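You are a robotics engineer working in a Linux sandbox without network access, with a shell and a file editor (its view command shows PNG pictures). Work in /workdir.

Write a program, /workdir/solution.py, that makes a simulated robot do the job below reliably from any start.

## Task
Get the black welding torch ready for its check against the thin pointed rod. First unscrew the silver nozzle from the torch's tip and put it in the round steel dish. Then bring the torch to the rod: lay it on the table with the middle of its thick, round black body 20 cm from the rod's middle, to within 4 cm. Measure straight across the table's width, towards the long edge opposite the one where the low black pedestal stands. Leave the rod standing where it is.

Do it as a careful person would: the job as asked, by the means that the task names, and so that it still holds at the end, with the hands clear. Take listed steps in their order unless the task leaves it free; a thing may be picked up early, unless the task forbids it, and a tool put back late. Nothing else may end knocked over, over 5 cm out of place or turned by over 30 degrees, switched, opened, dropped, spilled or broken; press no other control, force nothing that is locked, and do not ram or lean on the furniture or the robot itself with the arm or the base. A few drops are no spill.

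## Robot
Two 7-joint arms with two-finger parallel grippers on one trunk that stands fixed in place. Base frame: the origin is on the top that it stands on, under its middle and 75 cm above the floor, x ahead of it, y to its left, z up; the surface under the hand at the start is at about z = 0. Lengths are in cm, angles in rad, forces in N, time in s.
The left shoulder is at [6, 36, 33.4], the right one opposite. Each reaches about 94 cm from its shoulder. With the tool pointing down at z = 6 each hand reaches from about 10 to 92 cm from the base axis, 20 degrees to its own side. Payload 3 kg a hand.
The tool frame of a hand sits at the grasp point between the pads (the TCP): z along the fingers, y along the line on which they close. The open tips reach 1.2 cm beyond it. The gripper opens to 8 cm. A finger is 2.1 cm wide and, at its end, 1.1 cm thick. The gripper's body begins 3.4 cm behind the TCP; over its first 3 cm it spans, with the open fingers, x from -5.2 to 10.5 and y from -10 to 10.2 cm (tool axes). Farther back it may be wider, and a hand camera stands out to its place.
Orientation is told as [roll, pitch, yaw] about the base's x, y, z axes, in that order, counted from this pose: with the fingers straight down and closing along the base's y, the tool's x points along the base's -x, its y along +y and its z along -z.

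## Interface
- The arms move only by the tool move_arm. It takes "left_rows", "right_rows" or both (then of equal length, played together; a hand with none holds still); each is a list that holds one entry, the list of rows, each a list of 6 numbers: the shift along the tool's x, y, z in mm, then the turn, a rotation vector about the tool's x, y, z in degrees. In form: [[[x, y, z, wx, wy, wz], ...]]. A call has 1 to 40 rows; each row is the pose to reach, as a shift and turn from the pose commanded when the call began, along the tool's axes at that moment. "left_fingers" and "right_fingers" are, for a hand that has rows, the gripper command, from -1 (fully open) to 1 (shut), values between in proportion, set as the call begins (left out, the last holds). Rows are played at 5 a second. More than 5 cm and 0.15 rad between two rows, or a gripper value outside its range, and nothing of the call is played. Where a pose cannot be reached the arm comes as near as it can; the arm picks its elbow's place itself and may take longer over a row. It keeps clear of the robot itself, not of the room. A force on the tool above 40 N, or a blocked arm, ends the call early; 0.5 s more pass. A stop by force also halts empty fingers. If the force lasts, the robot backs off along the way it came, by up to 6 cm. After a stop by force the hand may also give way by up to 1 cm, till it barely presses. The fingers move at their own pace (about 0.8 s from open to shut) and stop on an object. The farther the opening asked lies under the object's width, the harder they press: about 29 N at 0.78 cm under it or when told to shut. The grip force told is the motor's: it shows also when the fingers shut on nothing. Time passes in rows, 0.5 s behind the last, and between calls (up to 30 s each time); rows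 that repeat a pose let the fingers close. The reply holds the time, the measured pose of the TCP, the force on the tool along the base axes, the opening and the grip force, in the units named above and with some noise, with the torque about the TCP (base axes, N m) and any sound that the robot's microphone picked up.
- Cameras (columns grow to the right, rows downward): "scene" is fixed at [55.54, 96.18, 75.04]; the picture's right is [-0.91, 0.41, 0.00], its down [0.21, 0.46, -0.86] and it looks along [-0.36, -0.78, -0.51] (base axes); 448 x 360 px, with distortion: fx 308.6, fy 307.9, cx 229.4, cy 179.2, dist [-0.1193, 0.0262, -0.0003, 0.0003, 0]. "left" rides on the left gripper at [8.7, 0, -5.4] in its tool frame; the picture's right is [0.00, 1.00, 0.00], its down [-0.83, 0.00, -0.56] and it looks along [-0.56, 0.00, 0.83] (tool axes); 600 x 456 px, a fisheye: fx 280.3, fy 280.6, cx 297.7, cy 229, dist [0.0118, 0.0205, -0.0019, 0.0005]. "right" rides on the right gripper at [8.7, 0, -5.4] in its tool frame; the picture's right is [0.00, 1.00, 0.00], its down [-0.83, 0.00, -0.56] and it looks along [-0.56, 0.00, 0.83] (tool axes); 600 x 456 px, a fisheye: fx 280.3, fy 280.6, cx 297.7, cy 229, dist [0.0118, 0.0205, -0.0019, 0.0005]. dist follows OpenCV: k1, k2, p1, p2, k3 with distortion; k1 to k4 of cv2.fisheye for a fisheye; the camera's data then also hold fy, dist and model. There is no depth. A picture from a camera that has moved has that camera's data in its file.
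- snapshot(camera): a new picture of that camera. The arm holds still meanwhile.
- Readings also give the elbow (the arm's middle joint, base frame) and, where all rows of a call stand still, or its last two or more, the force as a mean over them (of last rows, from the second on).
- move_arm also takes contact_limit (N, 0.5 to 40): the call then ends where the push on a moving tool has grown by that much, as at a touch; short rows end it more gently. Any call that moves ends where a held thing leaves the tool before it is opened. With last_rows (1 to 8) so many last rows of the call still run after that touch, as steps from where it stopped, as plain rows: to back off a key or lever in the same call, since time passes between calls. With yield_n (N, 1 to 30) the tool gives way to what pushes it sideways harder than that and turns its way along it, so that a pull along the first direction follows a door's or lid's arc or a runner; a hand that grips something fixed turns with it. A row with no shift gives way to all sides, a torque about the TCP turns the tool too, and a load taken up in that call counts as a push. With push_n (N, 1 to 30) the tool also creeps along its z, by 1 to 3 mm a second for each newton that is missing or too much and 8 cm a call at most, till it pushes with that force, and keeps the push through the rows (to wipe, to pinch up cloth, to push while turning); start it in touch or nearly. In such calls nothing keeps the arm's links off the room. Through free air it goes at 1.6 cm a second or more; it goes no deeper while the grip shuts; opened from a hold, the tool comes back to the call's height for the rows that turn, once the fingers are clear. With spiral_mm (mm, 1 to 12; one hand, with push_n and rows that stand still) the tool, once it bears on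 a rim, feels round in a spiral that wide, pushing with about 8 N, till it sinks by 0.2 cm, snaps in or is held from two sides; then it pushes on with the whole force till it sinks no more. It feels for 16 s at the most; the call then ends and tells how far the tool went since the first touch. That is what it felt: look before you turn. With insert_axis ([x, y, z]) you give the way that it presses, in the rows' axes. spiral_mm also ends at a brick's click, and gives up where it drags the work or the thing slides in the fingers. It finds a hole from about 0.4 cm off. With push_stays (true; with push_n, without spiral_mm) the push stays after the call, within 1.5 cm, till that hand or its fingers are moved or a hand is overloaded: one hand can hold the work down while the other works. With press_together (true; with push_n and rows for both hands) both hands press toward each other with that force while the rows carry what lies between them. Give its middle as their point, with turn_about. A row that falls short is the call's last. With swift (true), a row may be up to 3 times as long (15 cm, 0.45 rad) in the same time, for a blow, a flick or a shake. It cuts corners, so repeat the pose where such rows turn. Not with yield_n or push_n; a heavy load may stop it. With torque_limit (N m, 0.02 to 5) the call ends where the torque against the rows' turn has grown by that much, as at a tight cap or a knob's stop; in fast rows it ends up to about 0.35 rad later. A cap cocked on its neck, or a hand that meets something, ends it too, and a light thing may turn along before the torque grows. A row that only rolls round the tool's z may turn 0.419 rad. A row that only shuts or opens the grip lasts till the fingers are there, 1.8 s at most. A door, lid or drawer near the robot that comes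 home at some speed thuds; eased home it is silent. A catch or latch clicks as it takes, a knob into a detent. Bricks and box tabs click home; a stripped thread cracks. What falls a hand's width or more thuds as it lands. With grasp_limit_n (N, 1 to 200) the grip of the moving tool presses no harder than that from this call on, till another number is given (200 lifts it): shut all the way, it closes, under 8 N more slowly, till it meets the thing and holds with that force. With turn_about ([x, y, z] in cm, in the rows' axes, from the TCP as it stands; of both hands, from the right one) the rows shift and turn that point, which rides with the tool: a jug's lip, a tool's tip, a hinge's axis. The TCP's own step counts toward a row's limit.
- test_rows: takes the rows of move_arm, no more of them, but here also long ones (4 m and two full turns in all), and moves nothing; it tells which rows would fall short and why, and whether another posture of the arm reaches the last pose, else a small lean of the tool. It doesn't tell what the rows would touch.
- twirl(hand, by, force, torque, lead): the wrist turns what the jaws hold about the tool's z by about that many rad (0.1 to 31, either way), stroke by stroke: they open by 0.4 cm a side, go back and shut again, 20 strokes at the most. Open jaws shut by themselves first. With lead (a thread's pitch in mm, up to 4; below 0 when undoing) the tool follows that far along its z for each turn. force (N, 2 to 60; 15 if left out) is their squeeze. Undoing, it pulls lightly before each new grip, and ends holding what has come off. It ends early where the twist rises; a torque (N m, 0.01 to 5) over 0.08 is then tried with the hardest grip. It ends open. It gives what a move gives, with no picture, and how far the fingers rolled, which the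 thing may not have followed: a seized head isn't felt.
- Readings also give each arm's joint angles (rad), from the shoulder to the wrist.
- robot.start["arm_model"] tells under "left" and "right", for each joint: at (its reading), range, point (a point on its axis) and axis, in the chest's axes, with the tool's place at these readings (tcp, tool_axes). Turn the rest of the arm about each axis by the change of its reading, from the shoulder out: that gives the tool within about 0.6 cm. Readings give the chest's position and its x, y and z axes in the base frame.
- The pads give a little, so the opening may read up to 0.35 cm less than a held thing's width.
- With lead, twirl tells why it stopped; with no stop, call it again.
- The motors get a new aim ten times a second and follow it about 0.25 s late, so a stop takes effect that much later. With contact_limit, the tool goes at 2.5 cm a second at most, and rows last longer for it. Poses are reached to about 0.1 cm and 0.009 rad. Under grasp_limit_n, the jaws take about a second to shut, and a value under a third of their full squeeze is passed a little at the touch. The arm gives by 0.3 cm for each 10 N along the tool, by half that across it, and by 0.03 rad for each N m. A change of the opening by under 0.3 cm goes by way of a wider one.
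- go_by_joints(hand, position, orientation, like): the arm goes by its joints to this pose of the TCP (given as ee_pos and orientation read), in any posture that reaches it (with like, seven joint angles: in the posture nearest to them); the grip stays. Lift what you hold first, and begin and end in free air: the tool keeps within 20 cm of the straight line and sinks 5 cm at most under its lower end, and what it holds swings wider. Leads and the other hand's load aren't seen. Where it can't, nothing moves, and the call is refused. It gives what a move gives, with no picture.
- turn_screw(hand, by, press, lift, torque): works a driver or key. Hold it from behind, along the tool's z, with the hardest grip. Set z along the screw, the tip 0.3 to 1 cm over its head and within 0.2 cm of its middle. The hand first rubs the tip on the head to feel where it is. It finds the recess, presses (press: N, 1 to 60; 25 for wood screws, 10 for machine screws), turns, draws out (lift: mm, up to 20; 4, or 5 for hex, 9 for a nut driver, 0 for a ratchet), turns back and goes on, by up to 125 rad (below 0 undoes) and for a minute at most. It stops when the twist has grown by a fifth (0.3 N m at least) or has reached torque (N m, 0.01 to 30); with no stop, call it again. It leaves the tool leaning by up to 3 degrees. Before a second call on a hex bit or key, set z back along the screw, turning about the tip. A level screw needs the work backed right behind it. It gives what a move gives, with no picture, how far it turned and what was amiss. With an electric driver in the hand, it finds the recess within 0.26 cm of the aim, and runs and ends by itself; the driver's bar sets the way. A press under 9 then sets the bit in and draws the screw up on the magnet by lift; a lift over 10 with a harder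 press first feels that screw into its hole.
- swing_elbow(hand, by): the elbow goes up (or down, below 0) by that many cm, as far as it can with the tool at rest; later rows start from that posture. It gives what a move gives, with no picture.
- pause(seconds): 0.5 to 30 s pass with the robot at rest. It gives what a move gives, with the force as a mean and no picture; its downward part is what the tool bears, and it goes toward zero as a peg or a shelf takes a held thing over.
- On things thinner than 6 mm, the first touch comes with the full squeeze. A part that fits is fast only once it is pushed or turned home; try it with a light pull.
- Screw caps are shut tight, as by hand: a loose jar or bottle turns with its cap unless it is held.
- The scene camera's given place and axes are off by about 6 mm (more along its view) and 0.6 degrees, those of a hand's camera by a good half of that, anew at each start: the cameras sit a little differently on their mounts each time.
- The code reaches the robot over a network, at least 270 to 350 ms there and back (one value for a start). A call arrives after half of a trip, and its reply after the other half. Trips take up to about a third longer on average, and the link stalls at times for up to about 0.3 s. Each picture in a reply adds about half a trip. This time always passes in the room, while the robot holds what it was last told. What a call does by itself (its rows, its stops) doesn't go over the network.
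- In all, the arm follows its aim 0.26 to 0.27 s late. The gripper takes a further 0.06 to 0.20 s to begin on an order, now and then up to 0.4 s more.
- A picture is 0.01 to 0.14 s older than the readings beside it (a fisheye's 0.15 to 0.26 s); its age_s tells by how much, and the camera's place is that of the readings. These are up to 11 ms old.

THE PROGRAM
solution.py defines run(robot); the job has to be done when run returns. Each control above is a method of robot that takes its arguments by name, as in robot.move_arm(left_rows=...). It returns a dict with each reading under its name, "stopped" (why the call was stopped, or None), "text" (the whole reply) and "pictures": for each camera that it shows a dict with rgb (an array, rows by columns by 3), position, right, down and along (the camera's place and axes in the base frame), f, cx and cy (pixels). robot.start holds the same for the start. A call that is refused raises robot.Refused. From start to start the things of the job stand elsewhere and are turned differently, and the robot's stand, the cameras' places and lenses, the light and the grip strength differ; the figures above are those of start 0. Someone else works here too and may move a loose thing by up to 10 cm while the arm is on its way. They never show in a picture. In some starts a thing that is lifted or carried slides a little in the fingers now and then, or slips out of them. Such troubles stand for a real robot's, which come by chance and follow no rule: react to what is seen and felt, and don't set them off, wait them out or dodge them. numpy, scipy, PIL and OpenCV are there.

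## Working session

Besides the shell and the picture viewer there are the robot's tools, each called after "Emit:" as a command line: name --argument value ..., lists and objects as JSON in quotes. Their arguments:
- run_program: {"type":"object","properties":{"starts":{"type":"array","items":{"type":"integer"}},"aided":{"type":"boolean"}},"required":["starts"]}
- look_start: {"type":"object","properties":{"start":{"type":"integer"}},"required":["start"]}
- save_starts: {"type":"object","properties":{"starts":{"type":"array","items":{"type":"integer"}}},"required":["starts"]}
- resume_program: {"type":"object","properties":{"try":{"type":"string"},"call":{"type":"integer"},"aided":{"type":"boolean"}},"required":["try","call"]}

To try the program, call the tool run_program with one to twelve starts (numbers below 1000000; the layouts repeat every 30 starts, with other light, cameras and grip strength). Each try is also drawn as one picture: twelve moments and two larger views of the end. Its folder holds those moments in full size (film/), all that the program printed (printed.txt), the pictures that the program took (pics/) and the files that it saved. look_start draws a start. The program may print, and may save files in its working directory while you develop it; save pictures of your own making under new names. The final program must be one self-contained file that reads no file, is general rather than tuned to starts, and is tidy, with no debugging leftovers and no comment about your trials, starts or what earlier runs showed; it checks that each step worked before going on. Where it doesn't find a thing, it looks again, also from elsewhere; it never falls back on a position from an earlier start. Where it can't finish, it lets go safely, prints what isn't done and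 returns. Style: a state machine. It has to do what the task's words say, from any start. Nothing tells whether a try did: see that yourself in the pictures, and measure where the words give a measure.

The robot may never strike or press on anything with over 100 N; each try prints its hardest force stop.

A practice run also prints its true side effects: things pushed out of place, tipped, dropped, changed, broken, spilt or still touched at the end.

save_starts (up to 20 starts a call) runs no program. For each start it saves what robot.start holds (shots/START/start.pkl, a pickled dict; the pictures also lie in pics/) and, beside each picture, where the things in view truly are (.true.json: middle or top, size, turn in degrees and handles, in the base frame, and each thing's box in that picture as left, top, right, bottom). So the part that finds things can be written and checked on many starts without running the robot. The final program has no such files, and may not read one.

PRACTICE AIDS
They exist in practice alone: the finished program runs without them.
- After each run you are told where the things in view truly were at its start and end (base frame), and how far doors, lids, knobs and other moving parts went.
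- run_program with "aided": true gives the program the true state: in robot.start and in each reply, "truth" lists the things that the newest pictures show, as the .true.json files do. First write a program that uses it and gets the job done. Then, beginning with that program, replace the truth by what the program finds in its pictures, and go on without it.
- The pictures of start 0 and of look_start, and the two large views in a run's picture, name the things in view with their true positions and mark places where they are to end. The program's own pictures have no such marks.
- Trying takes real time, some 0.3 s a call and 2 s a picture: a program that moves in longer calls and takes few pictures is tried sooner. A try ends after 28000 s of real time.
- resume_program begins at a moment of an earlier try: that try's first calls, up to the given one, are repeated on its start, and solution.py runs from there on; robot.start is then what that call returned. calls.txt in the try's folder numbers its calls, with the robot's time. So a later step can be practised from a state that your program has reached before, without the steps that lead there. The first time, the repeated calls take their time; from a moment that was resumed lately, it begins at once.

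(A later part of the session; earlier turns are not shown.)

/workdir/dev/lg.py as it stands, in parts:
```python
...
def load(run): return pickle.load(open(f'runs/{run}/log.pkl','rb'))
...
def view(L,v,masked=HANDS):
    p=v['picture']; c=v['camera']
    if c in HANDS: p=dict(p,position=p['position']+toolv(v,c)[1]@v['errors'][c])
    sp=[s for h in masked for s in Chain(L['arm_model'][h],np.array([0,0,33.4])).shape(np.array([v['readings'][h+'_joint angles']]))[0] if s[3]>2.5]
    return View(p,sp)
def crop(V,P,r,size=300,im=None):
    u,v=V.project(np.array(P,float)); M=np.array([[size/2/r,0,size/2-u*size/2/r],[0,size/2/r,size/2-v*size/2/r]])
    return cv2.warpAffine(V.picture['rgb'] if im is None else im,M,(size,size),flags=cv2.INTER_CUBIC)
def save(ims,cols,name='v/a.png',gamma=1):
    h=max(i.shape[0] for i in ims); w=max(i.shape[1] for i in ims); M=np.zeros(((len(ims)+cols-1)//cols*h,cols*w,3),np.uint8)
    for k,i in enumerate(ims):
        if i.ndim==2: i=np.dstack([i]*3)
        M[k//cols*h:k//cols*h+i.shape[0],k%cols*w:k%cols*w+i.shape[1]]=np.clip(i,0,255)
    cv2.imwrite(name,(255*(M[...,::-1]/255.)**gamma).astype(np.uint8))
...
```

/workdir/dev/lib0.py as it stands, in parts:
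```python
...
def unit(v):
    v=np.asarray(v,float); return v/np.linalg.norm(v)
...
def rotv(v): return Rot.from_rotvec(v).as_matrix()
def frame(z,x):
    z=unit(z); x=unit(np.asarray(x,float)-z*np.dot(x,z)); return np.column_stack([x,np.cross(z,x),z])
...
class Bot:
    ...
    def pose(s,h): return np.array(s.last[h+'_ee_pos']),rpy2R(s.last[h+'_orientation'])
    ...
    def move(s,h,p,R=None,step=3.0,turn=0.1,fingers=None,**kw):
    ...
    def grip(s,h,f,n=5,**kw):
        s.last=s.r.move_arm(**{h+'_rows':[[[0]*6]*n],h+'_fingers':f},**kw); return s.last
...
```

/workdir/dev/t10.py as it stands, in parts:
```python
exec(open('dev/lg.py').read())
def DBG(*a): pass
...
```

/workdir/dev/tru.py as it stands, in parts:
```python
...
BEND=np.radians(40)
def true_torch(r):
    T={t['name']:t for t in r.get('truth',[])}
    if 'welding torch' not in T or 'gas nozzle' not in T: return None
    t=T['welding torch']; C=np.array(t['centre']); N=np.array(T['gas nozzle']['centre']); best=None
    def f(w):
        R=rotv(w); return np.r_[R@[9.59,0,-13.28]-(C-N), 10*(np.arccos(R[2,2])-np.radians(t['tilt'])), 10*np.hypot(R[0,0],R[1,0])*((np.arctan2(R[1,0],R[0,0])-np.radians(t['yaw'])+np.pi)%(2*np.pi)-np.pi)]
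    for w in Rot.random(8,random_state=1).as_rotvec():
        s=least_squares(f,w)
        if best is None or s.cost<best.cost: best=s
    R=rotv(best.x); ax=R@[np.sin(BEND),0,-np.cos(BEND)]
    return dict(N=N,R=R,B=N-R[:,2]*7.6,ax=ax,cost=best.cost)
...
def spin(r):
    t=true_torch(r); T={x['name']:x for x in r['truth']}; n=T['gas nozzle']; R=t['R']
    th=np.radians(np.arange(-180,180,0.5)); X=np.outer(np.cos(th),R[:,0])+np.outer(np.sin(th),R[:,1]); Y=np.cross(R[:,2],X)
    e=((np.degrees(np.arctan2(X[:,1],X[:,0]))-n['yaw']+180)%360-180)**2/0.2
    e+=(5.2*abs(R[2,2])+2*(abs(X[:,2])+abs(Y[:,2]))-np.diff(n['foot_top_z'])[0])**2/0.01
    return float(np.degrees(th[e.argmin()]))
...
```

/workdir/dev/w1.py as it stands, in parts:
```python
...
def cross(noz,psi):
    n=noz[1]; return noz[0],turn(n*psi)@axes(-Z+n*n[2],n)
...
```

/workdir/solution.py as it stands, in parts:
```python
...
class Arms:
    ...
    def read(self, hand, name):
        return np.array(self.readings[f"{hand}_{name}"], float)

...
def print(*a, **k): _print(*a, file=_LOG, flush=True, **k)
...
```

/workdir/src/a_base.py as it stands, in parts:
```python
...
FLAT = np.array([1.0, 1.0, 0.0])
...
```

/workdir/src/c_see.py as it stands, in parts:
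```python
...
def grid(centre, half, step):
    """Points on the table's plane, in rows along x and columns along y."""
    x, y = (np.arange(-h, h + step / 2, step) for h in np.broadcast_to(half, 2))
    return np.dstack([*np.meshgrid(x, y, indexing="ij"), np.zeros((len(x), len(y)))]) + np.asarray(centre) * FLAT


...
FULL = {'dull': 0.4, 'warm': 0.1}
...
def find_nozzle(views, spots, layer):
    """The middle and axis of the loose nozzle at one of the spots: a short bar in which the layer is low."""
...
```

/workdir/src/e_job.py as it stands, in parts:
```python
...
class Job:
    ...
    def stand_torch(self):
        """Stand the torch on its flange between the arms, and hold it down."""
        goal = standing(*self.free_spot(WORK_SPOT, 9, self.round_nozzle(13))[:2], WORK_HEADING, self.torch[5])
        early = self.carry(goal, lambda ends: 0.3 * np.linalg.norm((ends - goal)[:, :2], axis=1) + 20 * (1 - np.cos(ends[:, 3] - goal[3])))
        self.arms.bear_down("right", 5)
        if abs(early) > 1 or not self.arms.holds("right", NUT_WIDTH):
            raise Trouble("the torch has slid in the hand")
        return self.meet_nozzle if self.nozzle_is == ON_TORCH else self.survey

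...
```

```bash
cd /workdir && for r in runs/0{2,3,4}[0-9]_start[12]; do echo "== $r $(grep -hE '^(CK|STEP)' $r/solution.py | tr '\n' ' ')"; cat $r/printed.txt $r/log.txt 2>/dev/null | tail -7 | cut -c1-200; done | sed -n '1,400p' | awk 'length>3' | tail -120 | cut -c1-170; cat dev/lib0.py | grep -A6 "def spin"
```

```text
short right 13.46 1.993
== runs/031_start2 
short right 14.83 1.876
nut 16.6 0.0 [0, 0, 0, 1, 0, 1]
short right 13.05 1.848
short right 13.29 1.84
short right 14.25 1.84
nut 14.7 0.01 [1, 5, 9, 14, 17, 21]
short right 12.87 1.824
== runs/032_start2 
noz dx1.2 8.3 1.9 6 6 5 6
noz dx2.2 10.3 1.86 2 5 6 5
noz pitch0.1 8.2 1.91 2 6 6 6
noz pitch0.3 9.8 1.9 3 6 8 9
noz pitch0.6 10.3 1.9 2 7 6 8
noz roll-0.1 10.0 1.91 3 8 8 8
noz roll0.1 9.8 1.91 2 6 6 5
== runs/033_start2 
yaw-0.10 9.7 2.06 3 5 4 5 [-0.02, -0.04, 0.18]
z2.00 9.9 1.89 3 5 7 7 7 9 [-0.02, -0.02, -0.06]
z2.10 9.9 1.89 3 6 11 13 16 20 [-0.15, -0.1, -0.09]
short right 0.76 0.014
z2.20 9.9 1.89 3 5 8 7 8 7 [-0.03, -0.02, -0.03]
dx2.80 10.9 1.89 3 8 6 8 [-0.09, 0.0, 0.01]
dx3.20 9.7 1.89 4 5 5 5 [-0.04, -0.03, 0.01]
== runs/034_start1 
z 0 ck 0.06 pt 0.14 T 8 4 8 9 1 0 -1 12 7 1 w 1.94 M [-0.06 -0.05 -0.35] F [ 1.15  1.51 -0.9 ] spin 0 [0.15 0.03 0.1 ]
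z 0 ck -0.06 pt 0.14 T 5 9 2 8 2 3 7 6 8 2 w 1.94 M [0.02 0.05 0.33] F [-2.99 -0.17 -1.08] spin 0 [-0.04  0.02  0.12]
z 0 ck 0.15 pt 0 T 6 6 9 8 30 42 35 37 36 36 w 2.15 M [-0.42 -0.36 -0.39] F [ 0.57  0.76 -2.81] spin 3 [ 0.02 -0.08 -0.03]
z 0 ck -0.15 pt 0 T 1 3 5 7 21 39 39 39 39 40 w 2.16 M [-0.46  0.39  0.39] F [-0.24 -1.73 -0.71] spin 3 [-0.04 -0.03 -0.01]
z -1.23 ck 0.06 pt 0 T 1 8 3 12 7 19 15 25 16 27 w 1.97 M [-0.28 -0.19 -0.33] F [ 2.79 -0.86  0.13] spin 6 [ 0.03 -0.04 -1.19]
z -1.23 ck -0.06 pt 0 T 0 3 7 12 5 28 35 32 36 30 w 1.95 M [-0.31  0.14  0.35] F [-0.24 -1.87  0.55] spin 6 [-0.02  0.04 -1.19]
z 0 ck 0 pt 0 T 8 8 5 8 -6 40 36 36 32 31 w 1.88 M [-0.32 -0.04 -0.07] F [ 1.45 -0.95 -0.56] spin 7 [-0.01 -0.01  0.07]
== runs/035_start1 
8.3 T -4 w 2.06 18.3 [ 0.05  0.07 -0.45] [ 0.01 -0.01 -0.02] spin 2 [52.4, -24.1, 8.5] -20.0 72 -19.0 72 [10.9, 14.4]
5.0 T -23 w 2.06 18.9 [ 0.27  0.26 -0.5 ] [ 0.08 -0.05  0.02] spin 2 [52.4, -24.1, 8.5] -20.0 72 -19.0 72 [10.9, 14.4]
0.4 T -4 w 2.05 18.5 [ 0.04  0.01 -0.5 ] [ 0.1   0.03 -0.1 ] spin 0 [52.4, -24.1, 8.6] -20.0 72 -20.0 72 [11.0, 14.5]
-3.8 T -11 w 2.05 18.9 [ 0.12  0.11 -0.41] [ 0.1  -0.03 -0.13] spin 0 [52.4, -24.2, 8.6] -20.0 72 -20.0 72 [11.1, 14.6]
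-6.3 T -4 w 2.06 18.7 [ 0.06  0.11 -0.46] [ 0.11  0.04 -0.14] spin 0 [52.4, -24.2, 8.6] -20.0 72 -20.0 72 [11.1, 14.6]
-6.3 T -7 w 2.06 18.0 [ 0.08  0.1  -0.46] [ 0.11  0.03 -0.14] spin 0 [52.4, -24.2, 8.6] -20.0 72 -20.0 72 [11.1, 14.6]
-6.3 T -2 w 2.06 18.7 [ 0.04  0.06 -0.43] [ 0.11  0.03 -0.13] spin 0 [52.4, -24.2, 8.6] -20.0 72 -20.0 72 [11.1, 14.6]
== runs/036_start2 
   alpha 9 rel 63 s 12.4 off [-0.04  0.28  0.07] ax in tool [0.89 0.01 0.46] body [ 49.64 -21.42   7.48] noz [ 53.9 -27.   32.8] [ 0.6  -0.33  0.73] c0.00
 right t 21.2 p [49.8, -22.71, 15.0] o [0.009, -1.249, 1.392] F [-0.3, 0.0, -13.1] M [-0.1, 0.06, -0.03] w 3.64 g 21.3 q [-1.122, 0.492, 1.045, 2.525, 1.306, 0.869, -2.69
STOP stopped in row 8 (right hand): the force on the tool changed by as much as was asked; the commanded pose now lies on the row's line, as far along as the tool got
short right 1.39 0.002
 right t 24.2 p [49.86, -22.61, 13.39] o [0.005, -1.25, 1.396] F [0.1, 0.1, -11.3] M [-0.07, 0.02, -0.01] w 3.64 g 21.3 q [-1.084, 0.55, 1.005, 2.51, 1.295, 0.834, -2.719
   alpha 7 rel 65 s 12.4 off [-0.05  0.23  0.11] ax in tool [0.91 0.01 0.42] body [ 49.72 -21.58   5.9 ] noz [ 54.1 -26.2  31.4] [ 0.6  -0.3   0.74] c0.00
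 left t 27.9 p [55.93, -17.61, 33.42] o [1.224, 0.838, 2.674] F [0.4, 0.0, 0.0] M [-0.03, 0.06, 0.04] w 7.99 g 0.1 q [0.272, 0.485, 0.428, 1.735, 1.477, 0.96, 1.7] None
== runs/037_start2 
stroke 2
9.7 T 10 w 1.86 20.6 [-0.18  1.1   0.1 ] [-0.06  0.01 -0.12] spin 2 -15.0 42
19.9 T 24 w 1.86 21.0 [ 3.23  1.69 -0.67] [-0.04  0.02  0.01] spin 2 -15.0 42
30.4 T 7 w 1.86 21.4 [ 3.7   3.84 -1.04] [-0.02  0.05  0.02] spin 10 -15.0 42
39.9 T 10 w 1.87 21.0 [ 4.64  1.07 -1.88] [0.01 0.   0.15] spin 10 -15.0 42
50.0 T 11 w 1.86 20.5 [ 3.96  1.51 -1.81] [0.02 0.01 0.05] spin 10 -15.0 42
60.0 T 18 w 1.89 20.8 [ 2.58  0.03 -2.09] [-0.02 -0.01  0.  ] spin 19 -15.0 42
== runs/038_start2 
short left 0.52 0.013
short left 1.08 0.006
short left 0.76 0.015
8 60.5 T 13 w 1.91 [-9.36 -3.21  2.33] [-13.92  -5.78   5.47] [ 0.65  0.42 -0.34] spin 7 -6.0 41 d 13.29 -16.0 41
short left 0.92 0.02
9 59.6 T 18 w 1.87 [ 3.08 -3.7   1.36] [ 3.3  -4.69  1.04] [-0.79  0.01 -0.67] spin 8 -7.0 40 d 13.00 -17.0 40
free?
== runs/039_start2 CK=0; STEP=20; ZO=0; NS=8 
0 60 T 4 w 1.93 F [ 0.71  0.27 -1.71] c [0.13 0.04 0.37] ax [ 1.   -0.01  0.01] spin 1 
1 60 T 1 w 1.88 F [ 0.64  0.18 -1.06] c [0.11 0.09 0.25] ax [ 1.   -0.   -0.01] spin 2 
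2 60 T 0 w 1.87 F [ 1.26 -1.16 -0.92] c [ 0.02 -0.02 -0.04] ax [ 1.   -0.01 -0.01] spin 41 
3 60 T -4 w 1.88 F [ 0.8  -1.18 -0.23] c [-0.01  0.08  0.02] ax [ 1.    0.01 -0.  ] spin 102 
== runs/040_start2 
23 T 1 w 1.89 [ 0.18 -0.21  0.46] dF -6.7 dp 0.12 [0.01 0.01 0.06] spin -36 -61.0 41 d 13.19 -17.0 41
24 T 0 w 1.87 [ 1.73 -0.88  0.93] dF -8.3 dp 0.18 [ 0.14  0.01 -0.03] spin 24 14.0 41 d 13.13 -17.0 41
25 T -1 w 1.9 [ 1.15 -0.89  0.11] dF -7.7 dp 0.14 [ 0.1  -0.06  0.15] spin 84 67.0 41 d 13.25 -18.0 41
26 T 3 w 1.9 [ 1.14  0.77 -0.24] dF -7.9 dp 0.10 [0.04 0.03 0.08] spin 148 121.0 42 d 13.39 -18.0 42
27 T 0 w 1.86 [-1.12 -0.66 -1.95] dF -4.6 dp 0.12 [0.07 0.07 0.16] spin -152 -162.0 42 d 13.54 -18.0 42
28 T 0 w 1.91 [ 2.77  2.86 -0.02] dF -7.7 dp 0.11 [ 0.01 -0.   -0.  ] spin -92 -110.0 42 d 13.45 -18.0 42
29 T -2 w 1.91 [0.99 1.05 1.1 ] dF -7.4 dp 0.12 [ 0.01 -0.01  0.1 ] spin -32 -59.0 42 d 13.49 -18.0 42
== runs/041_start2 CK=0.12; STEP=20; NS=70 
short left 0.79 0.012
more [-2.7   4.95 -2.94] None 4]
right_elbow: [21.91, -50.85, 57.51]
left joints allow a turn about the tool's z of: [6.283, 0.0]
chest position: [-0.0, -0.01, 33.41]
chest axes: [[1.0, 0.0, 0.0], [0.0, 1.0, 0.0], [0.0, 0.0, 1.0]]
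 left t 266.4 p [56.59, -24.89, 31.62] o [0.69, 0.842, 2.689] F [-6.1, 0.8, 1.6] M [-0.03, 0.13, 0.03] w 1.9 g 21.4 q [0.548, 0.565, 0.447, 1.614, 1.274, 0.178, 2.002] No
== runs/042_start2 CK=-0.15; STEP=20 
 right t 100.6 p [49.6, -25.78, 13.46] o [0.007, -0.424, 1.847] F [-10.5, 17.1, 30.5] M [1.58, 0.86, 0.0] w 3.62 g 20.4 q [-0.752, 0.187, 0.873, 2.51, 0.469, 0.641, -2.12
   alpha 31 rel 55 s 12.5 off [-0.09  0.26  0.12] ax in tool [0.82 0.01 0.57] body [ 50.26 -29.47   7.01] noz [ 51.8 -15.8  29.4] [0.54 0.48 0.69] c0.00
 left t 107.3 p [52.21, -15.62, 29.76] o [-0.005, 0.805, 0.723] F [0.3, -1.0, 0.5] M [0.0, 0.0, -0.01] w 7.99 g 0.2 q [0.387, 0.602, 0.346, 1.436, 0.621, 1.328, 1.199] No
['clock: 176.0', 'fingers rolled: -6.283', 'strokes: 7'] 3.13 [-0.2, -0.3, -0.7]
[0.12 0.02 0.65] d 13.55 170.0
['clock: 208.7', 'fingers rolled: -3.142', 'strokes: 4', 'stopped: it has come off its thread and is still held'] 1.95 [-0.6, 0.0, -1.2]
[ 0.09 -0.03  0.73] d 14.06 -12.0
== runs/043_start2 CK=-0.15; STEP=20 
0:60 z0.0 d13.41 1:120 z-0.1 d13.41 2:180 z0.0 d13.47 3:244 z0.1 d13.47 4:302 z0.0 d13.58 5:363 z0.0 d13.55 6:426 z-0.0 d13.61 7:482 z0.1 d13.58 8:543 z0.0 d13.61 9:606 z
10:664 z0.1 d13.65 pull dp 3.00 [ 0.5  -0.4  -0.67] [ 0.27 -0.43 -0.  ] [ 0.02 -0.01 -0.  ] None
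 left t 162.7 p [58.76, -26.87, 36.61] o [0.777, 0.847, 2.682] F [0.0, -0.2, 0.3] M [-0.01, -0.02, 0.02] w 1.92 g 21.1 q [1.124, 0.588, -0.37, 1.452, 1.539, 0.592, 2.077]
== runs/046_start2 
   alpha 98 rel 57 s 12.4 off [-0.02  0.28  0.04] ax in tool [ 0.84 -0.01  0.54] body [ 30.64 -31.34  22.58] noz [ 45.9 -10.1  20. ] [0.9  0.43 0.02] c0.00
   alpha 98 rel 57 s 12.4 off [-0.03  0.25  0.05] ax in tool [ 0.84 -0.    0.55] body [ 51.4  -36.74   8.47] noz [ 46.8 -11.    5.8] [0.32 0.95 0.  ] c0.00
STOP stopped in row 11 (right hand): the force on the tool changed by as much as was asked; the commanded pose now lies on the row's line, as far along as the tool got
short right 0.78 0.009
 right t 64.8 p [49.11, -29.52, 3.92] o [-0.01, 0.719, 1.913] F [0.2, 0.7, -12.2] M [0.57, 0.28, 0.03] w 3.63 g 20.9 q [0.168, 0.412, 0.154, 2.44, -1.328, 0.81, -0.403] s
   alpha 98 rel 57 s 12.4 off [ 0.01  0.29 -0.01] ax in tool [ 0.84 -0.01  0.55] body [ 51.45 -36.65   4.99] noz [ 47.  -10.9   2.2] [0.32 0.95 0.  ] c0.01
   alpha 100 rel 59 s 7.5 off [-4.41  0.12  7.43] ax in tool [0.86 0.   0.51] body [ 51.48 -36.43   5.  ] noz [ 47.2 -10.8   1.1] [ 0.33  0.94 -0.04] c0.01
== runs/047_start1 
        middle, FLAT * reach)
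        ^^^^^^^^^^^^^^^^^^^^^
  File "solution.py", line 110, in climb
    trials = best + np.vstack([np.zeros(len(best)), rng.normal(size=(250, len(best)))]) * np.multiply(step, scale)
                                        ~~~^^^^^^
TypeError: len() of unsized object
== runs/048_start2 
  File "solution.py", line 830, in place_nozzle
    arms.reach("left", above, self.things() + self.torch_shape())
    ~~~~~~~~~~^^^^^^^^^^^^^^^^^^^^^^^^^^^^^^^^^^^^^^^^^^^^^^^^^^^
  File "solution.py", line 591, in reach
    raise Trouble(f"the {hand} arm finds no free way")
<run_path>.Trouble: the left arm finds no free waygrep: runs/020_start1/solution.py: No such file or directory
```

```bash
cd /workdir && cat dev/lib0.py | cut -c1-240; grep -h -A4 "def spin" runs/043_start2/solution.py | cut -c1-260; tail -22 runs/034_start1/solution.py | cut -c1-260
```

```text
import numpy as np, cv2, pickle
from scipy.spatial.transform import Rotation as Rot
np.set_printoptions(precision=2, suppress=True, linewidth=200)
R0=np.diag([-1.,1,-1])
def unit(v):
    v=np.asarray(v,float); return v/np.linalg.norm(v)
def rpy2R(o): return Rot.from_euler('xyz',o).as_matrix()@R0
def R2rpy(R): return Rot.from_matrix(R@R0).as_euler('xyz')
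def rotv(v): return Rot.from_rotvec(v).as_matrix()
def frame(z,x):
    z=unit(z); x=unit(np.asarray(x,float)-z*np.dot(x,z)); return np.column_stack([x,np.cross(z,x),z])
CAM_P=np.array([8.7,0,-5.4]); CAM_R=np.column_stack([[0,1,0],unit([-0.8268,0,-0.5624]),unit([-0.5624,0,0.8268])])
def look_pose(eye,target,down):
    a=unit(np.asarray(target,float)-eye); d=unit(np.asarray(down,float)-a*np.dot(down,a)); r=np.cross(d,a)
    R=np.column_stack([r,d,a])@CAM_R.T
    return np.asarray(eye,float)-R@CAM_P,R
class Bot:
    def __init__(s,robot): s.r=robot; s.last=robot.start; s.log=[]
    def pose(s,h): return np.array(s.last[h+'_ee_pos']),rpy2R(s.last[h+'_orientation'])
    def rows(s,h,p,R,step=3.0,turn=0.1,n=None):
        p0,Ra=s.pose(h); d=Ra.T@(np.asarray(p)-p0); w=Rot.from_matrix(Ra.T@R).as_rotvec()
        n=n or max(1,int(np.ceil(max(np.linalg.norm(d)/step,np.linalg.norm(w)/turn))))
        return [list(map(float,np.r_[d*10*k/n,np.degrees(w)*k/n])) for k in range(1,n+1)]
    def move(s,h,p,R=None,step=3.0,turn=0.1,fingers=None,**kw):
        if R is None: R=s.pose(h)[1]
        while True:
            rows=s.rows(h,p,R,step,turn); more=len(rows)>40
            a={h+'_rows':[rows[:40]]}
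            if fingers is not None: a[h+'_fingers']=fingers
            s.last=s.r.move_arm(**a,**kw)
            if s.last['stopped']: print('STOP',s.last['stopped'])
            if not more or s.last['stopped']: break
        e=np.linalg.norm(s.pose(h)[0]-p); ea=Rot.from_matrix(s.pose(h)[1].T@R).magnitude()
        if e>0.5 or ea>0.03: print('short',h,round(e,2),round(ea,3))
        return s.last
    def grip(s,h,f,n=5,**kw):
        s.last=s.r.move_arm(**{h+'_rows':[[[0]*6]*n],h+'_fingers':f},**kw); return s.last
    def snap(s,c,name=None):
        r=s.r.snapshot(camera=c); p=r['pictures'][c]
        s.log.append((name,c,p,{k:v for k,v in r.items() if k not in('pictures','text')})); return p
    def show(s,h,tag=''):
        l=s.last; print(tag,h,'t',l['clock'],'p',l[h+'_ee_pos'],'o',l[h+'_orientation'],'F',l[h+'_force'],'M',l[h+'_moment'],'w',l[h+'_gripper_width'],'g',l[h+'_grip_force'],'q',l[h+'_joint angles'],l['stopped'])
    def save(s,n): pickle.dump(s.log,open(n,'wb'))
def project(pic,P):
    P=np.asarray(P,float); R=np.array([pic['right'],pic['down'],pic['along']]); c=(P-pic['position'])@R.T
    k=pic['dist']; r=np.hypot(c[...,0],c[...,1])+1e-12
    if pic['model']=='fisheye':
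        t=np.arctan2(r,c[...,2]); t2=t*t; td=t*(1+t2*(k[0]+t2*(k[1]+t2*(k[2]+t2*k[3])))); x=c[...,0]*td/r; y=c[...,1]*td/r
    else:
        a=c[...,0]/c[...,2]; b=c[...,1]/c[...,2]; r2=a*a+b*b; g=1+r2*(k[0]+r2*(k[1]+r2*k[4]))
        x=a*g+2*k[2]*a*b+k[3]*(r2+2*a*a); y=b*g+k[2]*(r2+2*b*b)+2*k[3]*a*b
    return np.stack([pic['f']*x+pic['cx'],pic['fy']*y+pic['cy']],-1)
def ortho(pic,o,ex,ey,w,h,res):
    X,Y=np.meshgrid(np.arange(0,w,res),np.arange(0,h,res))
    P=np.asarray(o)+X[...,None]*ex+Y[...,None]*ey
    uv=project(pic,P).astype(np.float32)
    return cv2.remap(pic['rgb'],uv[...,0],uv[...,1],cv2.INTER_CUBIC)
def spin(r):
    t=true_torch(r); T={x['name']:x for x in r['truth']}; n=T['gas nozzle']; R=t['R']
    th=np.radians(np.arange(-180,180,0.5)); X=np.outer(np.cos(th),R[:,0])+np.outer(np.sin(th),R[:,1]); Y=np.cross(R[:,2],X)
    e=((np.degrees(np.arctan2(X[:,1],X[:,0]))-n['yaw']+180)%360-180)**2/0.2
    e+=(5.2*abs(R[2,2])+2*(abs(X[:,2])+abs(Y[:,2]))-np.diff(n['foot_top_z'])[0])**2/0.01
--
def spinbox(r,cam='left'):
    t=true_torch(r); T={x['name']:x for x in r['truth']}; n=T['gas nozzle']; R=t['R']; pic=r['pictures'][cam]; bx=np.array(n['box'],float)
    C=np.array([[x,y,z] for x in(-1,1) for y in(-1,1) for z in(-2.6,2.6)]); best=[]
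    ths=np.arange(-6,14,0.25)
    for th in ths:
    ths=np.arange(-6,14,0.25)
    for th in ths:
        uv=project(pic,t['N']+C@(R@rotv([0,0,np.radians(th)])).T); best.append(abs(np.ptp(uv[:,0])-(bx[2]-bx[0])))
    return ths[np.argmin(best)],int(bx[2]-bx[0])
def run(robot):
    b=Bot(robot); g='left'; h='right'
    b.last=robot.pause(seconds=0.5)
    t=true_torch(robot.snapshot(camera='scene')); n0=t['R'][:,2]
    R=frame(unit(np.array([0,0,-1.])+n0*n0[2]),n0)
    b.move(g,t['N']-R[:,2]*8,R,fingers=-0.3); b.grip(g,-0.3,1,grasp_limit_n=21)
    def look():
        r=robot.snapshot(camera=g); return true_torch(r),spin(r)
    t,s=look()
    for z,ck,pt in [(0,0.06,0),(0,-0.06,0),(0,0,0.14),(0,0.06,0.14),(0,-0.06,0.14),(0,0.15,0),(0,-0.15,0),(-1.23,0.06,0),(-1.23,-0.06,0),(0,0,0)]:
        N=t['N']; n0=t['R'][:,2]; R=rotv(n0*-0.2)@frame(unit(np.array([0,0,-1.])+n0*n0[2]),n0)@rotv([0,-pt,0])@rotv([0,0,ck]); off=np.array([0,0,z]); out=[]
        b.move(g,N-R@off,R,step=1); b.grip(g,1,6); R1=b.pose(g)[1]; a=R1.T@n0
        for k in range(10):
            l=b.last=robot.move_arm(left_rows=[[[0,0,0,*(a*1.8*j)] for j in (1,2)]],turn_about=list(map(float,off))); p,R2=b.pose(g)
            M=np.array(l['left_moment'])+np.cross((p-N)/100,l['left_force']); out.append(int(-100*(M@n0)))
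        b.grip(g,-0.3,4); t,s=look()
        print('z',z,'ck',ck,'pt',pt,'T',*out,'w',l['left_gripper_width'],'M',R2.T@M,'F',R2.T@l['left_force'],'spin',round(s),R2.T@(t['N']-p))
        if s>20: break
```

```bash
cd /workdir && cat dev/tru.py | head -30 | cut -c1-200; python3 - <<'E'
s=open('/workdir/runs/043_start2/solution.py').read()
i=s.index('def true_torch'); j=s.index('def spinbox') if 'def spinbox' in s else s.index('def run')
print(s[i:j][:2500])
E
```

```text
from scipy.optimize import least_squares
BEND=np.radians(40)
def true_torch(r):
    T={t['name']:t for t in r.get('truth',[])}
    if 'welding torch' not in T or 'gas nozzle' not in T: return None
    t=T['welding torch']; C=np.array(t['centre']); N=np.array(T['gas nozzle']['centre']); best=None
    def f(w):
        R=rotv(w); return np.r_[R@[9.59,0,-13.28]-(C-N), 10*(np.arccos(R[2,2])-np.radians(t['tilt'])), 10*np.hypot(R[0,0],R[1,0])*((np.arctan2(R[1,0],R[0,0])-np.radians(t['yaw'])+np.pi)%(2*np.pi)-np.p
    for w in Rot.random(8,random_state=1).as_rotvec():
        s=least_squares(f,w)
        if best is None or s.cost<best.cost: best=s
    R=rotv(best.x); ax=R@[np.sin(BEND),0,-np.cos(BEND)]
    return dict(N=N,R=R,B=N-R[:,2]*7.6,ax=ax,cost=best.cost)
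def tr(b,cam='scene',h='right'):
    t=true_torch(b.r.snapshot(camera=cam))
    if t is None: print('   no truth'); return
    p,R=b.pose(h); G=t['B']+t['ax']*np.dot(p-t['B'],t['ax'])
    print('   alpha %.0f rel %.0f s %.1f off'%(np.degrees(np.arccos(-t['ax'][2])),np.degrees(np.arccos(t['ax']@R[:,2])),np.dot(p-t['B'],t['ax'])),R.T@(G-p),'ax in tool',R.T@t['ax'],'body',t['B']+20*t[
    return t
def spin(r):
    t=true_torch(r); T={x['name']:x for x in r['truth']}; n=T['gas nozzle']; R=t['R']
    th=np.radians(np.arange(-180,180,0.5)); X=np.outer(np.cos(th),R[:,0])+np.outer(np.sin(th),R[:,1]); Y=np.cross(R[:,2],X)
    e=((np.degrees(np.arctan2(X[:,1],X[:,0]))-n['yaw']+180)%360-180)**2/0.2
    e+=(5.2*abs(R[2,2])+2*(abs(X[:,2])+abs(Y[:,2]))-np.diff(n['foot_top_z'])[0])**2/0.01
    return float(np.degrees(th[e.argmin()]))
def hold2(b,robot,als,s=12.4):
    h='right'; t=true_torch(robot.start); B,ax=t['B'],t['ax']; hx=unit([ax[0],ax[1],0])
    def RR(beta):
        be=np.radians(beta); return frame(hx*np.sin(be)-np.array([0,0,1.])*np.cos(be),hx)
    R=RR(29); G=B+ax*s
def true_torch(r):
    T={t['name']:t for t in r.get('truth',[])}
    if 'welding torch' not in T or 'gas nozzle' not in T: return None
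    t=T['welding torch']; C=np.array(t['centre']); N=np.array(T['gas nozzle']['centre']); best=None
    def f(w):
        R=rotv(w); return np.r_[R@[9.59,0,-13.28]-(C-N), 10*(np.arccos(R[2,2])-np.radians(t['tilt'])), 10*np.hypot(R[0,0],R[1,0])*((np.arctan2(R[1,0],R[0,0])-np.radians(t['yaw'])+np.pi)%(2*np.pi)-np.pi)]
    for w in Rot.random(8,random_state=1).as_rotvec():
        s=least_squares(f,w)
        if best is None or s.cost<best.cost: best=s
    R=rotv(best.x); ax=R@[np.sin(BEND),0,-np.cos(BEND)]
    return dict(N=N,R=R,B=N-R[:,2]*7.6,ax=ax,cost=best.cost)
def tr(b,cam='scene',h='right'):
    t=true_torch(b.r.snapshot(camera=cam))
    if t is None: print('   no truth'); return
    p,R=b.pose(h); G=t['B']+t['ax']*np.dot(p-t['B'],t['ax'])
    print('   alpha %.0f rel %.0f s %.1f off'%(np.degrees(np.arccos(-t['ax'][2])),np.degrees(np.arccos(t['ax']@R[:,2])),np.dot(p-t['B'],t['ax'])),R.T@(G-p),'ax in tool',R.T@t['ax'],'body',t['B']+20*t['ax'],'noz',t['N'],t['R'][:,2],'c%.2f'%t['cost'])
    return t
def spin(r):
    t=true_torch(r); T={x['name']:x for x in r['truth']}; n=T['gas nozzle']; R=t['R']
    th=np.radians(np.arange(-180,180,0.5)); X=np.outer(np.cos(th),R[:,0])+np.outer(np.sin(th),R[:,1]); Y=np.cross(R[:,2],X)
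    e=((np.degrees(np.arctan2(X[:,1],X[:,0]))-n['yaw']+180)%360-180)**2/0.2
    e+=(5.2*abs(R[2,2])+2*(abs(X[:,2])+abs(Y[:,2]))-np.diff(n['foot_top_z'])[0])**2/0.01
    return float(np.degrees(th[e.argmin()]))
def hold2(b,robot,als,s=12.4):
    h='right'; t=true_torch(robot.start); B,ax=t['B'],t['ax']; hx=unit([ax[0],ax[1],0])
    def RR(beta):
        be=np.radians(beta); return frame(hx*np.sin(be)-np.array([0,0,1.])*np.cos(be),hx)
    R=RR(29); G=B+ax*s
    b.move(h,G-R[:,2]*10,R,fingers=-0.6)
    b.move(h,G,R,step=1); b.grip(h,1,8)
    C0=B+ax*20
    for al in als:
        a=np.radians(al); P=C0+hx*4.9*np.radians(101-al)-hx*(20-s)*np.sin(a); P[2]=max((20-s)*np.cos(a)+4.9,(26.5-s)*np.cos(a)+4.4*np.sin(a))-0.3
        b.move(h,P,RR(al-72),step=1,turn=0.05)
    return true_torch(robot.snapshot(camera='scene')) or true_torch(robot.snapshot(camera='left'))
```

```bash
cd /workdir && cat > dev/xb.sh <<'E'
#!/bin/bash
cat dev/lib0.py dev/tru.py $1 > solution.py
E
chmod +x dev/xb.sh; cat > dev/f1.py <<'E'
def run(robot):
    b=Bot(robot); g='left'; Z=np.array([0,0,1.])
    b.last=robot.pause(seconds=0.5); b.grip(g,0,5)
    r=robot.snapshot(camera=g); t=true_torch(r); N=t['N']; n=t['R'][:,2]; print('spin',spin(r))
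    def RR(psi,ck): return rotv(n*np.radians(psi))@frame(unit(-Z+n*n[2]),n)@rotv([0,0,ck])
    for ck,dx,dz in [(0,0.2,0),(-0.15,0.2,0),(0,-1,0),(-0.15,-1,0)]:
        R=RR(-100,ck); b.move(g,N+n*dx+R[:,2]*dz,R,turn=0.14,fingers=0); b.grip(g,1,5); p1,R1=b.pose(g); a=R1.T@n; out=[]
        for k in range(12):
            l=b.last=robot.move_arm(left_rows=[[[0,0,0,*(a*2*j)] for j in (1,2)]]); p,R2=b.pose(g)
            M=np.array(l['left_moment'])+np.cross((p-N)/100,l['left_force']); out.append(int(-100*(M@n)))
        w,gf=l['left_gripper_width'],l['left_grip_force']; Mr=np.array(l['right_moment'])
        b.grip(g,0,3); r=robot.snapshot(camera=g); t=true_torch(r); N=t['N']; n=t['R'][:,2]
        print(ck,dx,dz,'T',*out,'w',w,gf,'spin',spin(r),n,'Mr',Mr)
E
dev/xb.sh dev/f1.py
```

```text
(no output)
```

Emit:
resume_program --try "055_start203" --call 33 --aided true

```text
start 203: the program ran to its end; ended at 170 s after 67 calls; force stops 0; side effects: torch is still touched; picture: runs/056_start203/film.png
truly, at the start (base frame, cm): welding torch middle [51.9, -21.4, 3.9], turned -19.0 degrees; gas nozzle middle [47.4, -5.9, 1.1], turned -19.0 degrees; steel parts dish middle [52.6, 44.2, 2.1], turned 24.0 degrees; welding table top top [30.0, 15.0, 0.0], turned -90.0 degrees; thin pointed rod middle [41.8, 9.3, 6.9], turned -78.0 degrees; contact tip middle [53.6, 41.9, 1.7], turned 114.0 degrees; contact tip middle [52.9, 43.5, 1.7], turned 119.0 degrees
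truly, at the end (base frame, cm): welding torch middle [51.3, -19.1, 14.8], turned -9.0 degrees; gas nozzle middle [53.1, -19.5, 31.2], turned 160.0 degrees; steel parts dish middle [52.6, 44.2, 2.1], turned 24.0 degrees; welding table top top [30.0, 15.0, 0.0], turned -90.0 degrees; thin pointed rod middle [41.8, 9.3, 6.9], turned -78.0 degrees
spin 0.0
0 0.2 0 T 19 12 14 33 36 33 27 22 11 6 1 -4 w 1.86 25.6 spin 36.0 [ 0.66 -0.12  0.74] Mr [ 0.04 -0.05 -0.12]
-0.15 0.2 0 T 0 -1 0 -3 0 0 1 6 -1 0 -2 1 w 2.08 24.9 spin 83.0 [ 0.66 -0.12  0.74] Mr [0.02 0.06 0.15]
0 -1 0 T 0 -1 -1 -3 -1 3 0 4 -2 0 1 0 w 1.84 24.8 spin 123.5 [ 0.66 -0.11  0.74] Mr [ 0.07 -0.03 -0.05]
-0.15 -1 0 T 1 1 0 -2 -3 0 -1 -1 0 0 -3 0 w 2.14 25.1 spin 172.0 [ 0.66 -0.11  0.74] Mr [0.05 0.05 0.29]
```

```bash
cd /workdir && cat > dev/f2.py <<'E'
def run(robot):
    b=Bot(robot); g='left'; Z=np.array([0,0,1.])
    b.last=robot.pause(seconds=0.5); b.grip(g,0,5)
    r=robot.snapshot(camera=g); t=true_torch(r); N=t['N']; n=t['R'][:,2]; print('spin',spin(r))
    def RR(psi,ck): return rotv(n*np.radians(psi))@frame(unit(-Z+n*n[2]),n)@rotv([0,0,ck])
    for ck,m in [(-0.15,3),(0,3),(-0.15,8),(0,8),(-0.15,20),(0,20),(-0.15,40),(0,40)]:
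        R=RR(-105,ck); b.move(g,N+n*0.2,R,turn=0.14,fingers=0); b.grip(g,1,5); p1,R1=b.pose(g); a=R1.T@n
        l=b.last=robot.move_arm(left_rows=[[[0,0,0,*(a*60*j/m)] for j in range(1,m+1)]],swift=m<8); p,R2=b.pose(g)
        M=np.array(l['left_moment'])+np.cross((p-N)/100,l['left_force'])
        w,gf=l['left_gripper_width'],l['left_grip_force']
        b.grip(g,0,3); r=robot.snapshot(camera=g); t=true_torch(r); N=t['N']; n=t['R'][:,2]
        print(ck,m,'T',int(-100*(M@n)),'w',w,gf,'spin',spin(r))
        if spin(r)>40: break
E
dev/xb.sh dev/f2.py
```

```text
(no output)
```

Emit:
resume_program --try "055_start203" --call 33 --aided true

```text
start 203: the program ran to its end; ended at 92 s after 8 calls; force stops 0; side effects: torch is still touched; picture: runs/057_start203/film.png
truly, at the start (base frame, cm): welding torch middle [51.9, -21.4, 3.9], turned -19.0 degrees; gas nozzle middle [47.4, -5.9, 1.1], turned -19.0 degrees; steel parts dish middle [52.6, 44.2, 2.1], turned 24.0 degrees; welding table top top [30.0, 15.0, 0.0], turned -90.0 degrees; thin pointed rod middle [41.8, 9.3, 6.9], turned -78.0 degrees; contact tip middle [53.6, 41.9, 1.7], turned 114.0 degrees; contact tip middle [52.9, 43.5, 1.7], turned 119.0 degrees
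truly, at the end (base frame, cm): welding torch middle [51.4, -19.2, 14.8], turned -8.0 degrees; gas nozzle middle [53.2, -19.7, 31.1], turned 44.0 degrees; steel parts dish middle [52.6, 44.2, 2.1], turned 24.0 degrees; welding table top top [30.0, 15.0, 0.0], turned -90.0 degrees; thin pointed rod middle [41.8, 9.3, 6.9], turned -78.0 degrees
spin 0.0
-0.15 3 T -1 w 2.09 24.6 spin 44.0
```

```bash
cd /workdir && cat > dev/f3.py <<'E'
def run(robot):
    b=Bot(robot); g='left'; Z=np.array([0,0,1.])
    b.last=robot.pause(seconds=0.5); p0,R0_=b.pose(g); b.grip(g,0,5)
    r=robot.snapshot(camera=g); t=true_torch(r); N=t['N']; n=t['R'][:,2]; print('spin',spin(r),'nozzle in tool',R0_.T@(N-p0),R0_.T@n)
    ne=R0_[:,0]
    def RR(psi,ck): return rotv(ne*np.radians(psi))@frame(unit(-Z+ne*ne[2]),ne)@rotv([0,0,ck])
    for ck,m in [(0,12),(-0.15,3),(0,12),(-0.15,3),(0,12),(0.15,3),(0,40),(0,40)]:
        R=RR(-105,ck); b.move(g,p0,R,turn=0.14,fingers=0); b.grip(g,1,5); p1,R1=b.pose(g); a=R1.T@ne
        l=b.last=robot.move_arm(left_rows=[[[0,0,0,*(a*60*j/m)] for j in range(1,m+1)]],swift=m<8,**({'torque_limit':0.1} if m==12 else {})); p,R2=b.pose(g)
        M=np.array(l['left_moment'])+np.cross((p-N)/100,l['left_force'])
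        w,gf=l['left_gripper_width'],l['left_grip_force']
        b.grip(g,0,3); r=robot.snapshot(camera=g); t=true_torch(r); N=t['N']; n=t['R'][:,2]
        print(ck,m,bool(l['stopped']),'T',int(-100*(M@n)),'w',w,gf,'spin',spin(r),R2.T@(N-p),'right',l['right_ee_pos'][2],l['right_force'][2])
        if spin(r)>40: break
E
dev/xb.sh dev/f3.py
```

```text
(no output)
```

Emit:
resume_program --try "055_start203" --call 33 --aided true

```text
start 203: the program ran to its end; ended at 99 s after 13 calls; force stops 0; side effects: torch is still touched; picture: runs/058_start203/film.png
truly, at the start (base frame, cm): welding torch middle [51.9, -21.4, 3.9], turned -19.0 degrees; gas nozzle middle [47.4, -5.9, 1.1], turned -19.0 degrees; steel parts dish middle [52.6, 44.2, 2.1], turned 24.0 degrees; welding table top top [30.0, 15.0, 0.0], turned -90.0 degrees; thin pointed rod middle [41.8, 9.3, 6.9], turned -78.0 degrees; contact tip middle [53.6, 41.9, 1.7], turned 114.0 degrees; contact tip middle [52.9, 43.5, 1.7], turned 119.0 degrees
truly, at the end (base frame, cm): welding torch middle [51.5, -19.2, 14.8], turned -8.0 degrees; gas nozzle middle [53.4, -19.9, 31.1], turned 42.0 degrees; steel parts dish middle [52.6, 44.2, 2.1], turned 24.0 degrees; welding table top top [30.0, 15.0, 0.0], turned -90.0 degrees; thin pointed rod middle [41.8, 9.3, 6.9], turned -78.0 degrees
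spin 0.0 nozzle in tool [ 0.02  0.06 -0.2 ] [ 1.   -0.   -0.02]
0 12 True T -20 w 1.91 24.7 spin 0.0 [-0.01  0.06 -0.08] right 13.01 -10.4
-0.15 3 False T -1 w 2.07 24.7 spin 42.0 [0.04 0.09 0.14] right 13.11 -8.4
```

Emit:
resume_program --try "055_start203" --call 53 --aided true

```text
start 203: the program ran to its end; ended at 166 s after 23 calls; force stops 0; side effects: torch is still touched; picture: runs/059_start203/film.png
truly, at the start (base frame, cm): welding torch middle [51.9, -21.4, 3.9], turned -19.0 degrees; gas nozzle middle [47.4, -5.9, 1.1], turned -19.0 degrees; steel parts dish middle [52.6, 44.2, 2.1], turned 24.0 degrees; welding table top top [30.0, 15.0, 0.0], turned -90.0 degrees; thin pointed rod middle [41.8, 9.3, 6.9], turned -78.0 degrees; contact tip middle [53.6, 41.9, 1.7], turned 114.0 degrees; contact tip middle [52.9, 43.5, 1.7], turned 119.0 degrees
truly, at the end (base frame, cm): welding torch middle [51.4, -19.1, 14.8], turned -9.0 degrees; gas nozzle middle [53.3, -19.4, 31.2], turned 45.0 degrees; steel parts dish middle [52.6, 44.2, 2.1], turned 24.0 degrees; welding table top top [30.0, 15.0, 0.0], turned -90.0 degrees; thin pointed rod middle [41.8, 9.3, 6.9], turned -78.0 degrees
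spin 164.5 nozzle in tool [ 0.09 -0.27 -0.19] [ 1.   -0.01 -0.02]
0 12 False T 1 w 1.88 25.2 spin -135.0 [ 0.16 -0.35 -0.37] right 13.15 -7.5
-0.15 3 False T 0 w 2.07 25.1 spin -76.5 [ 0.36 -0.05 -0.25] right 13.12 -8.4
0 12 False T 5 w 1.91 25.0 spin -16.0 [ 0.37 -0.41 -0.67] right 13.28 -1.9
short left 0.6 0.016
-0.15 3 False T 0 w 2.16 25.2 spin 45.5 [-0.09 -0.49 -0.21] right 13.18 -6.4
```

```bash
cd /workdir && cat > /tmp/a.py <<'E'
exec(open('dev/lg.py').read())
L=load('055_start203'); ims=[]
for v in L['views']:
    T={t['name']:t for t in v['truth'] or []}
    if v['state']=='meet_nozzle' and 'gas nozzle' in T:
        V=view(L,v); ims.append(crop(V,T['gas nozzle']['centre'],70,300)); print(v['n'],T['gas nozzle']['centre'],T['gas nozzle']['yaw'],T.get('welding torch',{}).get('centre'),T.get('welding torch',{}).get('yaw'))
save(ims[:4],4,gamma=0.7)
for v in L['views'][5:16]:
    T={t['name']:t for t in v['truth'] or []}
    if 'gas nozzle' in T and 'welding torch' in T: print(v['n'],round(np.linalg.norm(np.subtract(T['gas nozzle']['centre'],T['welding torch']['centre'])),2),T['gas nozzle']['yaw']-T['welding torch']['yaw'],end=' | ')
E
python3 /tmp/a.py
```

```text
26 [53.1, -19.8, 31.2] -9.0 [51.3, -19.2, 14.8] -9.0
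28 [53.1, -19.7, 31.1] -9.0 [51.3, -19.1, 14.8] -9.0
173 [48.3, -23.2, 31.5] -81.0 [48.3, -22.2, 15.1] -87.0
175 [48.4, -23.1, 31.5] -81.0 [48.3, -22.1, 15.1] -87.0
243 [44.4, -21.5, 31.7] -135.0 [45.3, -21.7, 15.3] -141.0
245 [44.4, -21.5, 31.7] -135.0 [45.3, -21.7, 15.3] -141.0
282 [44.0, -22.2, 31.5] -128.0 [45.4, -21.9, 15.1] -134.0
284 [44.0, -22.2, 31.5] -128.0 [45.4, -21.9, 15.1] -134.0
315 [44.9, -23.3, 31.5] -112.0 [46.1, -22.7, 15.1] -118.0
317 [44.9, -23.3, 31.5] -112.0 [46.1, -22.6, 15.1] -118.0
388 [46.3, -23.3, 31.5] -93.0 [47.3, -22.4, 15.1] -99.0
390 [46.3, -23.3, 31.5] -93.0 [47.3, -22.3, 15.1] -99.0
12 16.38 0.0 | 14 16.38 0.0 | 26 16.51 0.0 | 28 16.41 0.0 | 125 16.39 7.0 | 127 16.39 7.0 | 129 16.39 7.0 | 131 16.39 7.0 | 132 16.39 7.0 | 135 16.39 7.0 | 137 16.39 7.0 | 
```

View /workdir/v/a.png

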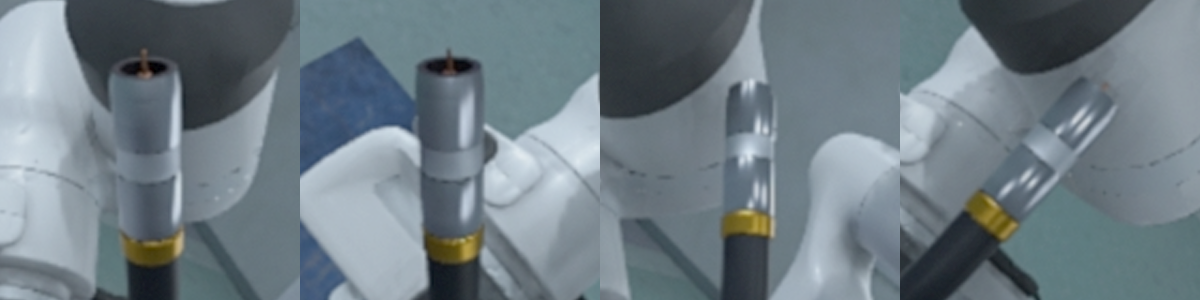

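```bash
cd /workdir && cat > /tmp/a.py <<'E'
exec(open('dev/lg.py').read())
ims=[]
for r in ['055_start200','055_start202','055_start205','054_start12','054_start8']:
    L=load(r); k=0
    for v in L['views']:
        T={t['name']:t for t in v['truth'] or []}
        if v['n']>40 and 'gas nozzle' in T and T['gas nozzle']['centre'][2]<3 and 'steel parts dish' in T and k<4:
            V=view(L,v); d=np.array(T['steel parts dish']['centre']); ims.append(crop(V,d,V.picture['f']*9/np.linalg.norm(d-V.eye),200)); k+=1
save([ims[i*4+j] for j in range(4) for i in range(5)],5,gamma=0.8)
E
python3 /tmp/a.py
```

```text
(no output)
```

View /workdir/v/a.png

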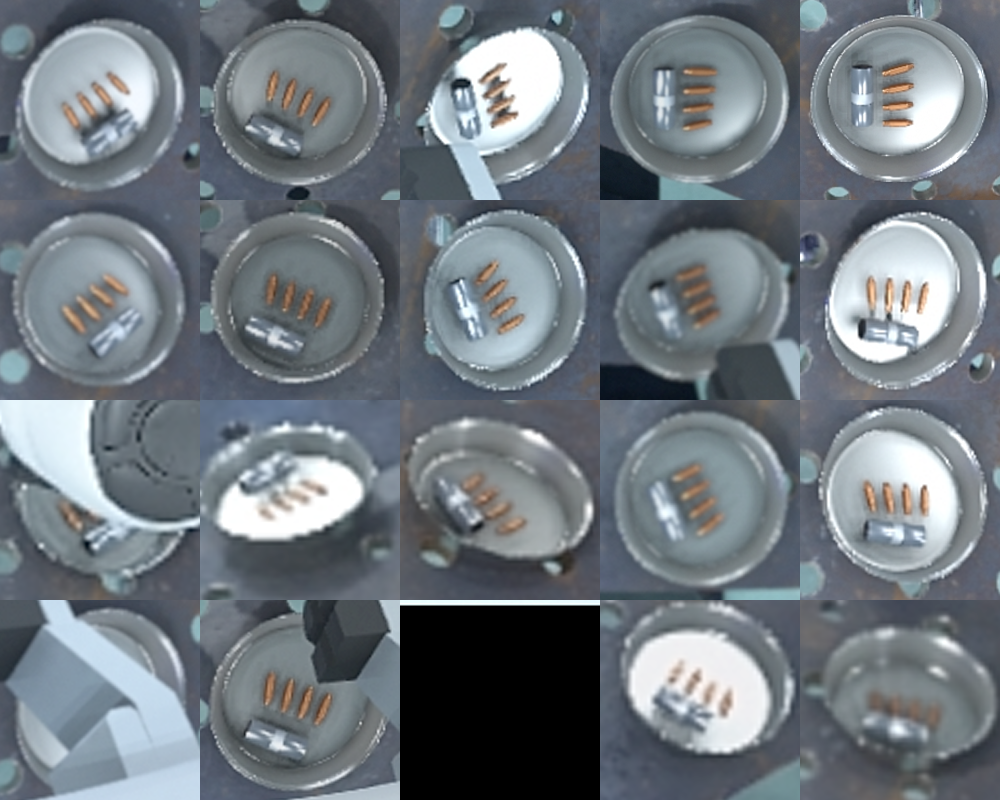

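```bash
cd /workdir && cat > dev/t11.py <<'E'
exec(open('dev/lg.py').read())
_r=[]
def DBG(*a):
    if a[0]=='  fit': _r[:]=a[1:]
cases=[]
for r in sorted(glob.glob('runs/05[245]_start*/log.pkl')):
    L=pickle.load(open(r,'rb')); T={t['name']:t for v in L['views'][:5] for t in v['truth']}; dish=np.array(T['steel parts dish']['centre'])*FLAT
    vs=[v for v in L['views'] if v['n']>20 and v['camera']=='left' and any(t['name']=='gas nozzle' and t['centre'][2]<3 for t in v['truth'])]
    cases.append(('empty',[view(L,v) for v in L['views'][:4:2]],dish,None))
    if vs:
        N=np.array([t['centre'] for t in vs[0]['truth'] if t['name']=='gas nozzle'][0])
        if '055' in r: cases+=[('look',[view(L,v) for v in vs[k:k+2]],dish,N) for k in (0,2,4) if len(vs)>k+1 and vs[k+1]['state']=='survey']
        else: cases+=[('close',[view(L,vs[0])],dish,N),('look',[view(L,v) for v in vs[1:3]],dish,N)]
def layer(V,a,b,s):
    l=V.layers['light']; rough=cv2.GaussianBlur(np.hypot(cv2.Sobel(l,-1,1,0),cv2.Sobel(l,-1,0,1))/8,(0,0),s)
    return a*V.layers['warm']-b*rough
for a,b,s in [(1,0,1),(1,0.5,1),(1,1,1),(1,2,1),(1,1,2),(1,2,2),(1,4,1.5)]:
    out={}
    for kind,V,dish,N in cases:
        for v in V: v.layers['x']=layer(v,a,b,s)
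        FULL['x']=0.1+0.03*b
        spots=grid(dish,5,0.4).reshape(-1,3); spots=spots[np.linalg.norm(spots-dish,axis=1)<5]+Z*2.4
        find_nozzle(V,spots,'x'); ok=N is None or np.linalg.norm((_r[0][:3]-N)[:2])<1.6
        out.setdefault(kind,[]).append(int(100*_r[1])*(1 if ok else -1))
    print(a,b,s,{k:(sorted(v)[-4:] if k=='empty' else sorted(v)[:7]) for k,v in out.items()},flush=True)
E
time python3 dev/t11.py
```

```text
1 0 1 {'empty': [31, 32, 34, 35], 'close': [-43, 39, 54, 54, 56, 72, 79], 'look': [-44, 33, 40, 44, 49, 50, 50]}
1 0.5 1 {'empty': [38, 40, 40, 44], 'close': [-39, 49, 57, 63, 70, 77, 81], 'look': [-31, 42, 47, 54, 55, 55, 59]}
1 1 1 {'empty': [50, 51, 51, 54], 'close': [62, 63, 71, 74, 80, 81, 82], 'look': [-41, 47, 55, 59, 64, 64, 66]}
1 2 1 {'empty': [63, 63, 64, 67], 'close': [-82, 75, 81, 84, 85, 86, 86], 'look': [-51, 51, 67, 68, 70, 71, 72]}
1 1 2 {'empty': [46, 46, 47, 47], 'close': [40, 45, 70, 71, 76, 79, 81], 'look': [-36, 49, 53, 57, 61, 61, 61]}
1 2 2 {'empty': [58, 58, 59, 59], 'close': [74, 74, 75, 78, 79, 82, 84], 'look': [-47, 52, 63, 64, 67, 68, 70]}
1 4 1.5 {'empty': [72, 73, 74, 75], 'close': [-84, 87, 88, 89, 89, 91, 92], 'look': [-71, -68, -59, 52, 68, 72, 73]}
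real	0m43.977s
user	0m43.234s
sys	0m0.868s
```

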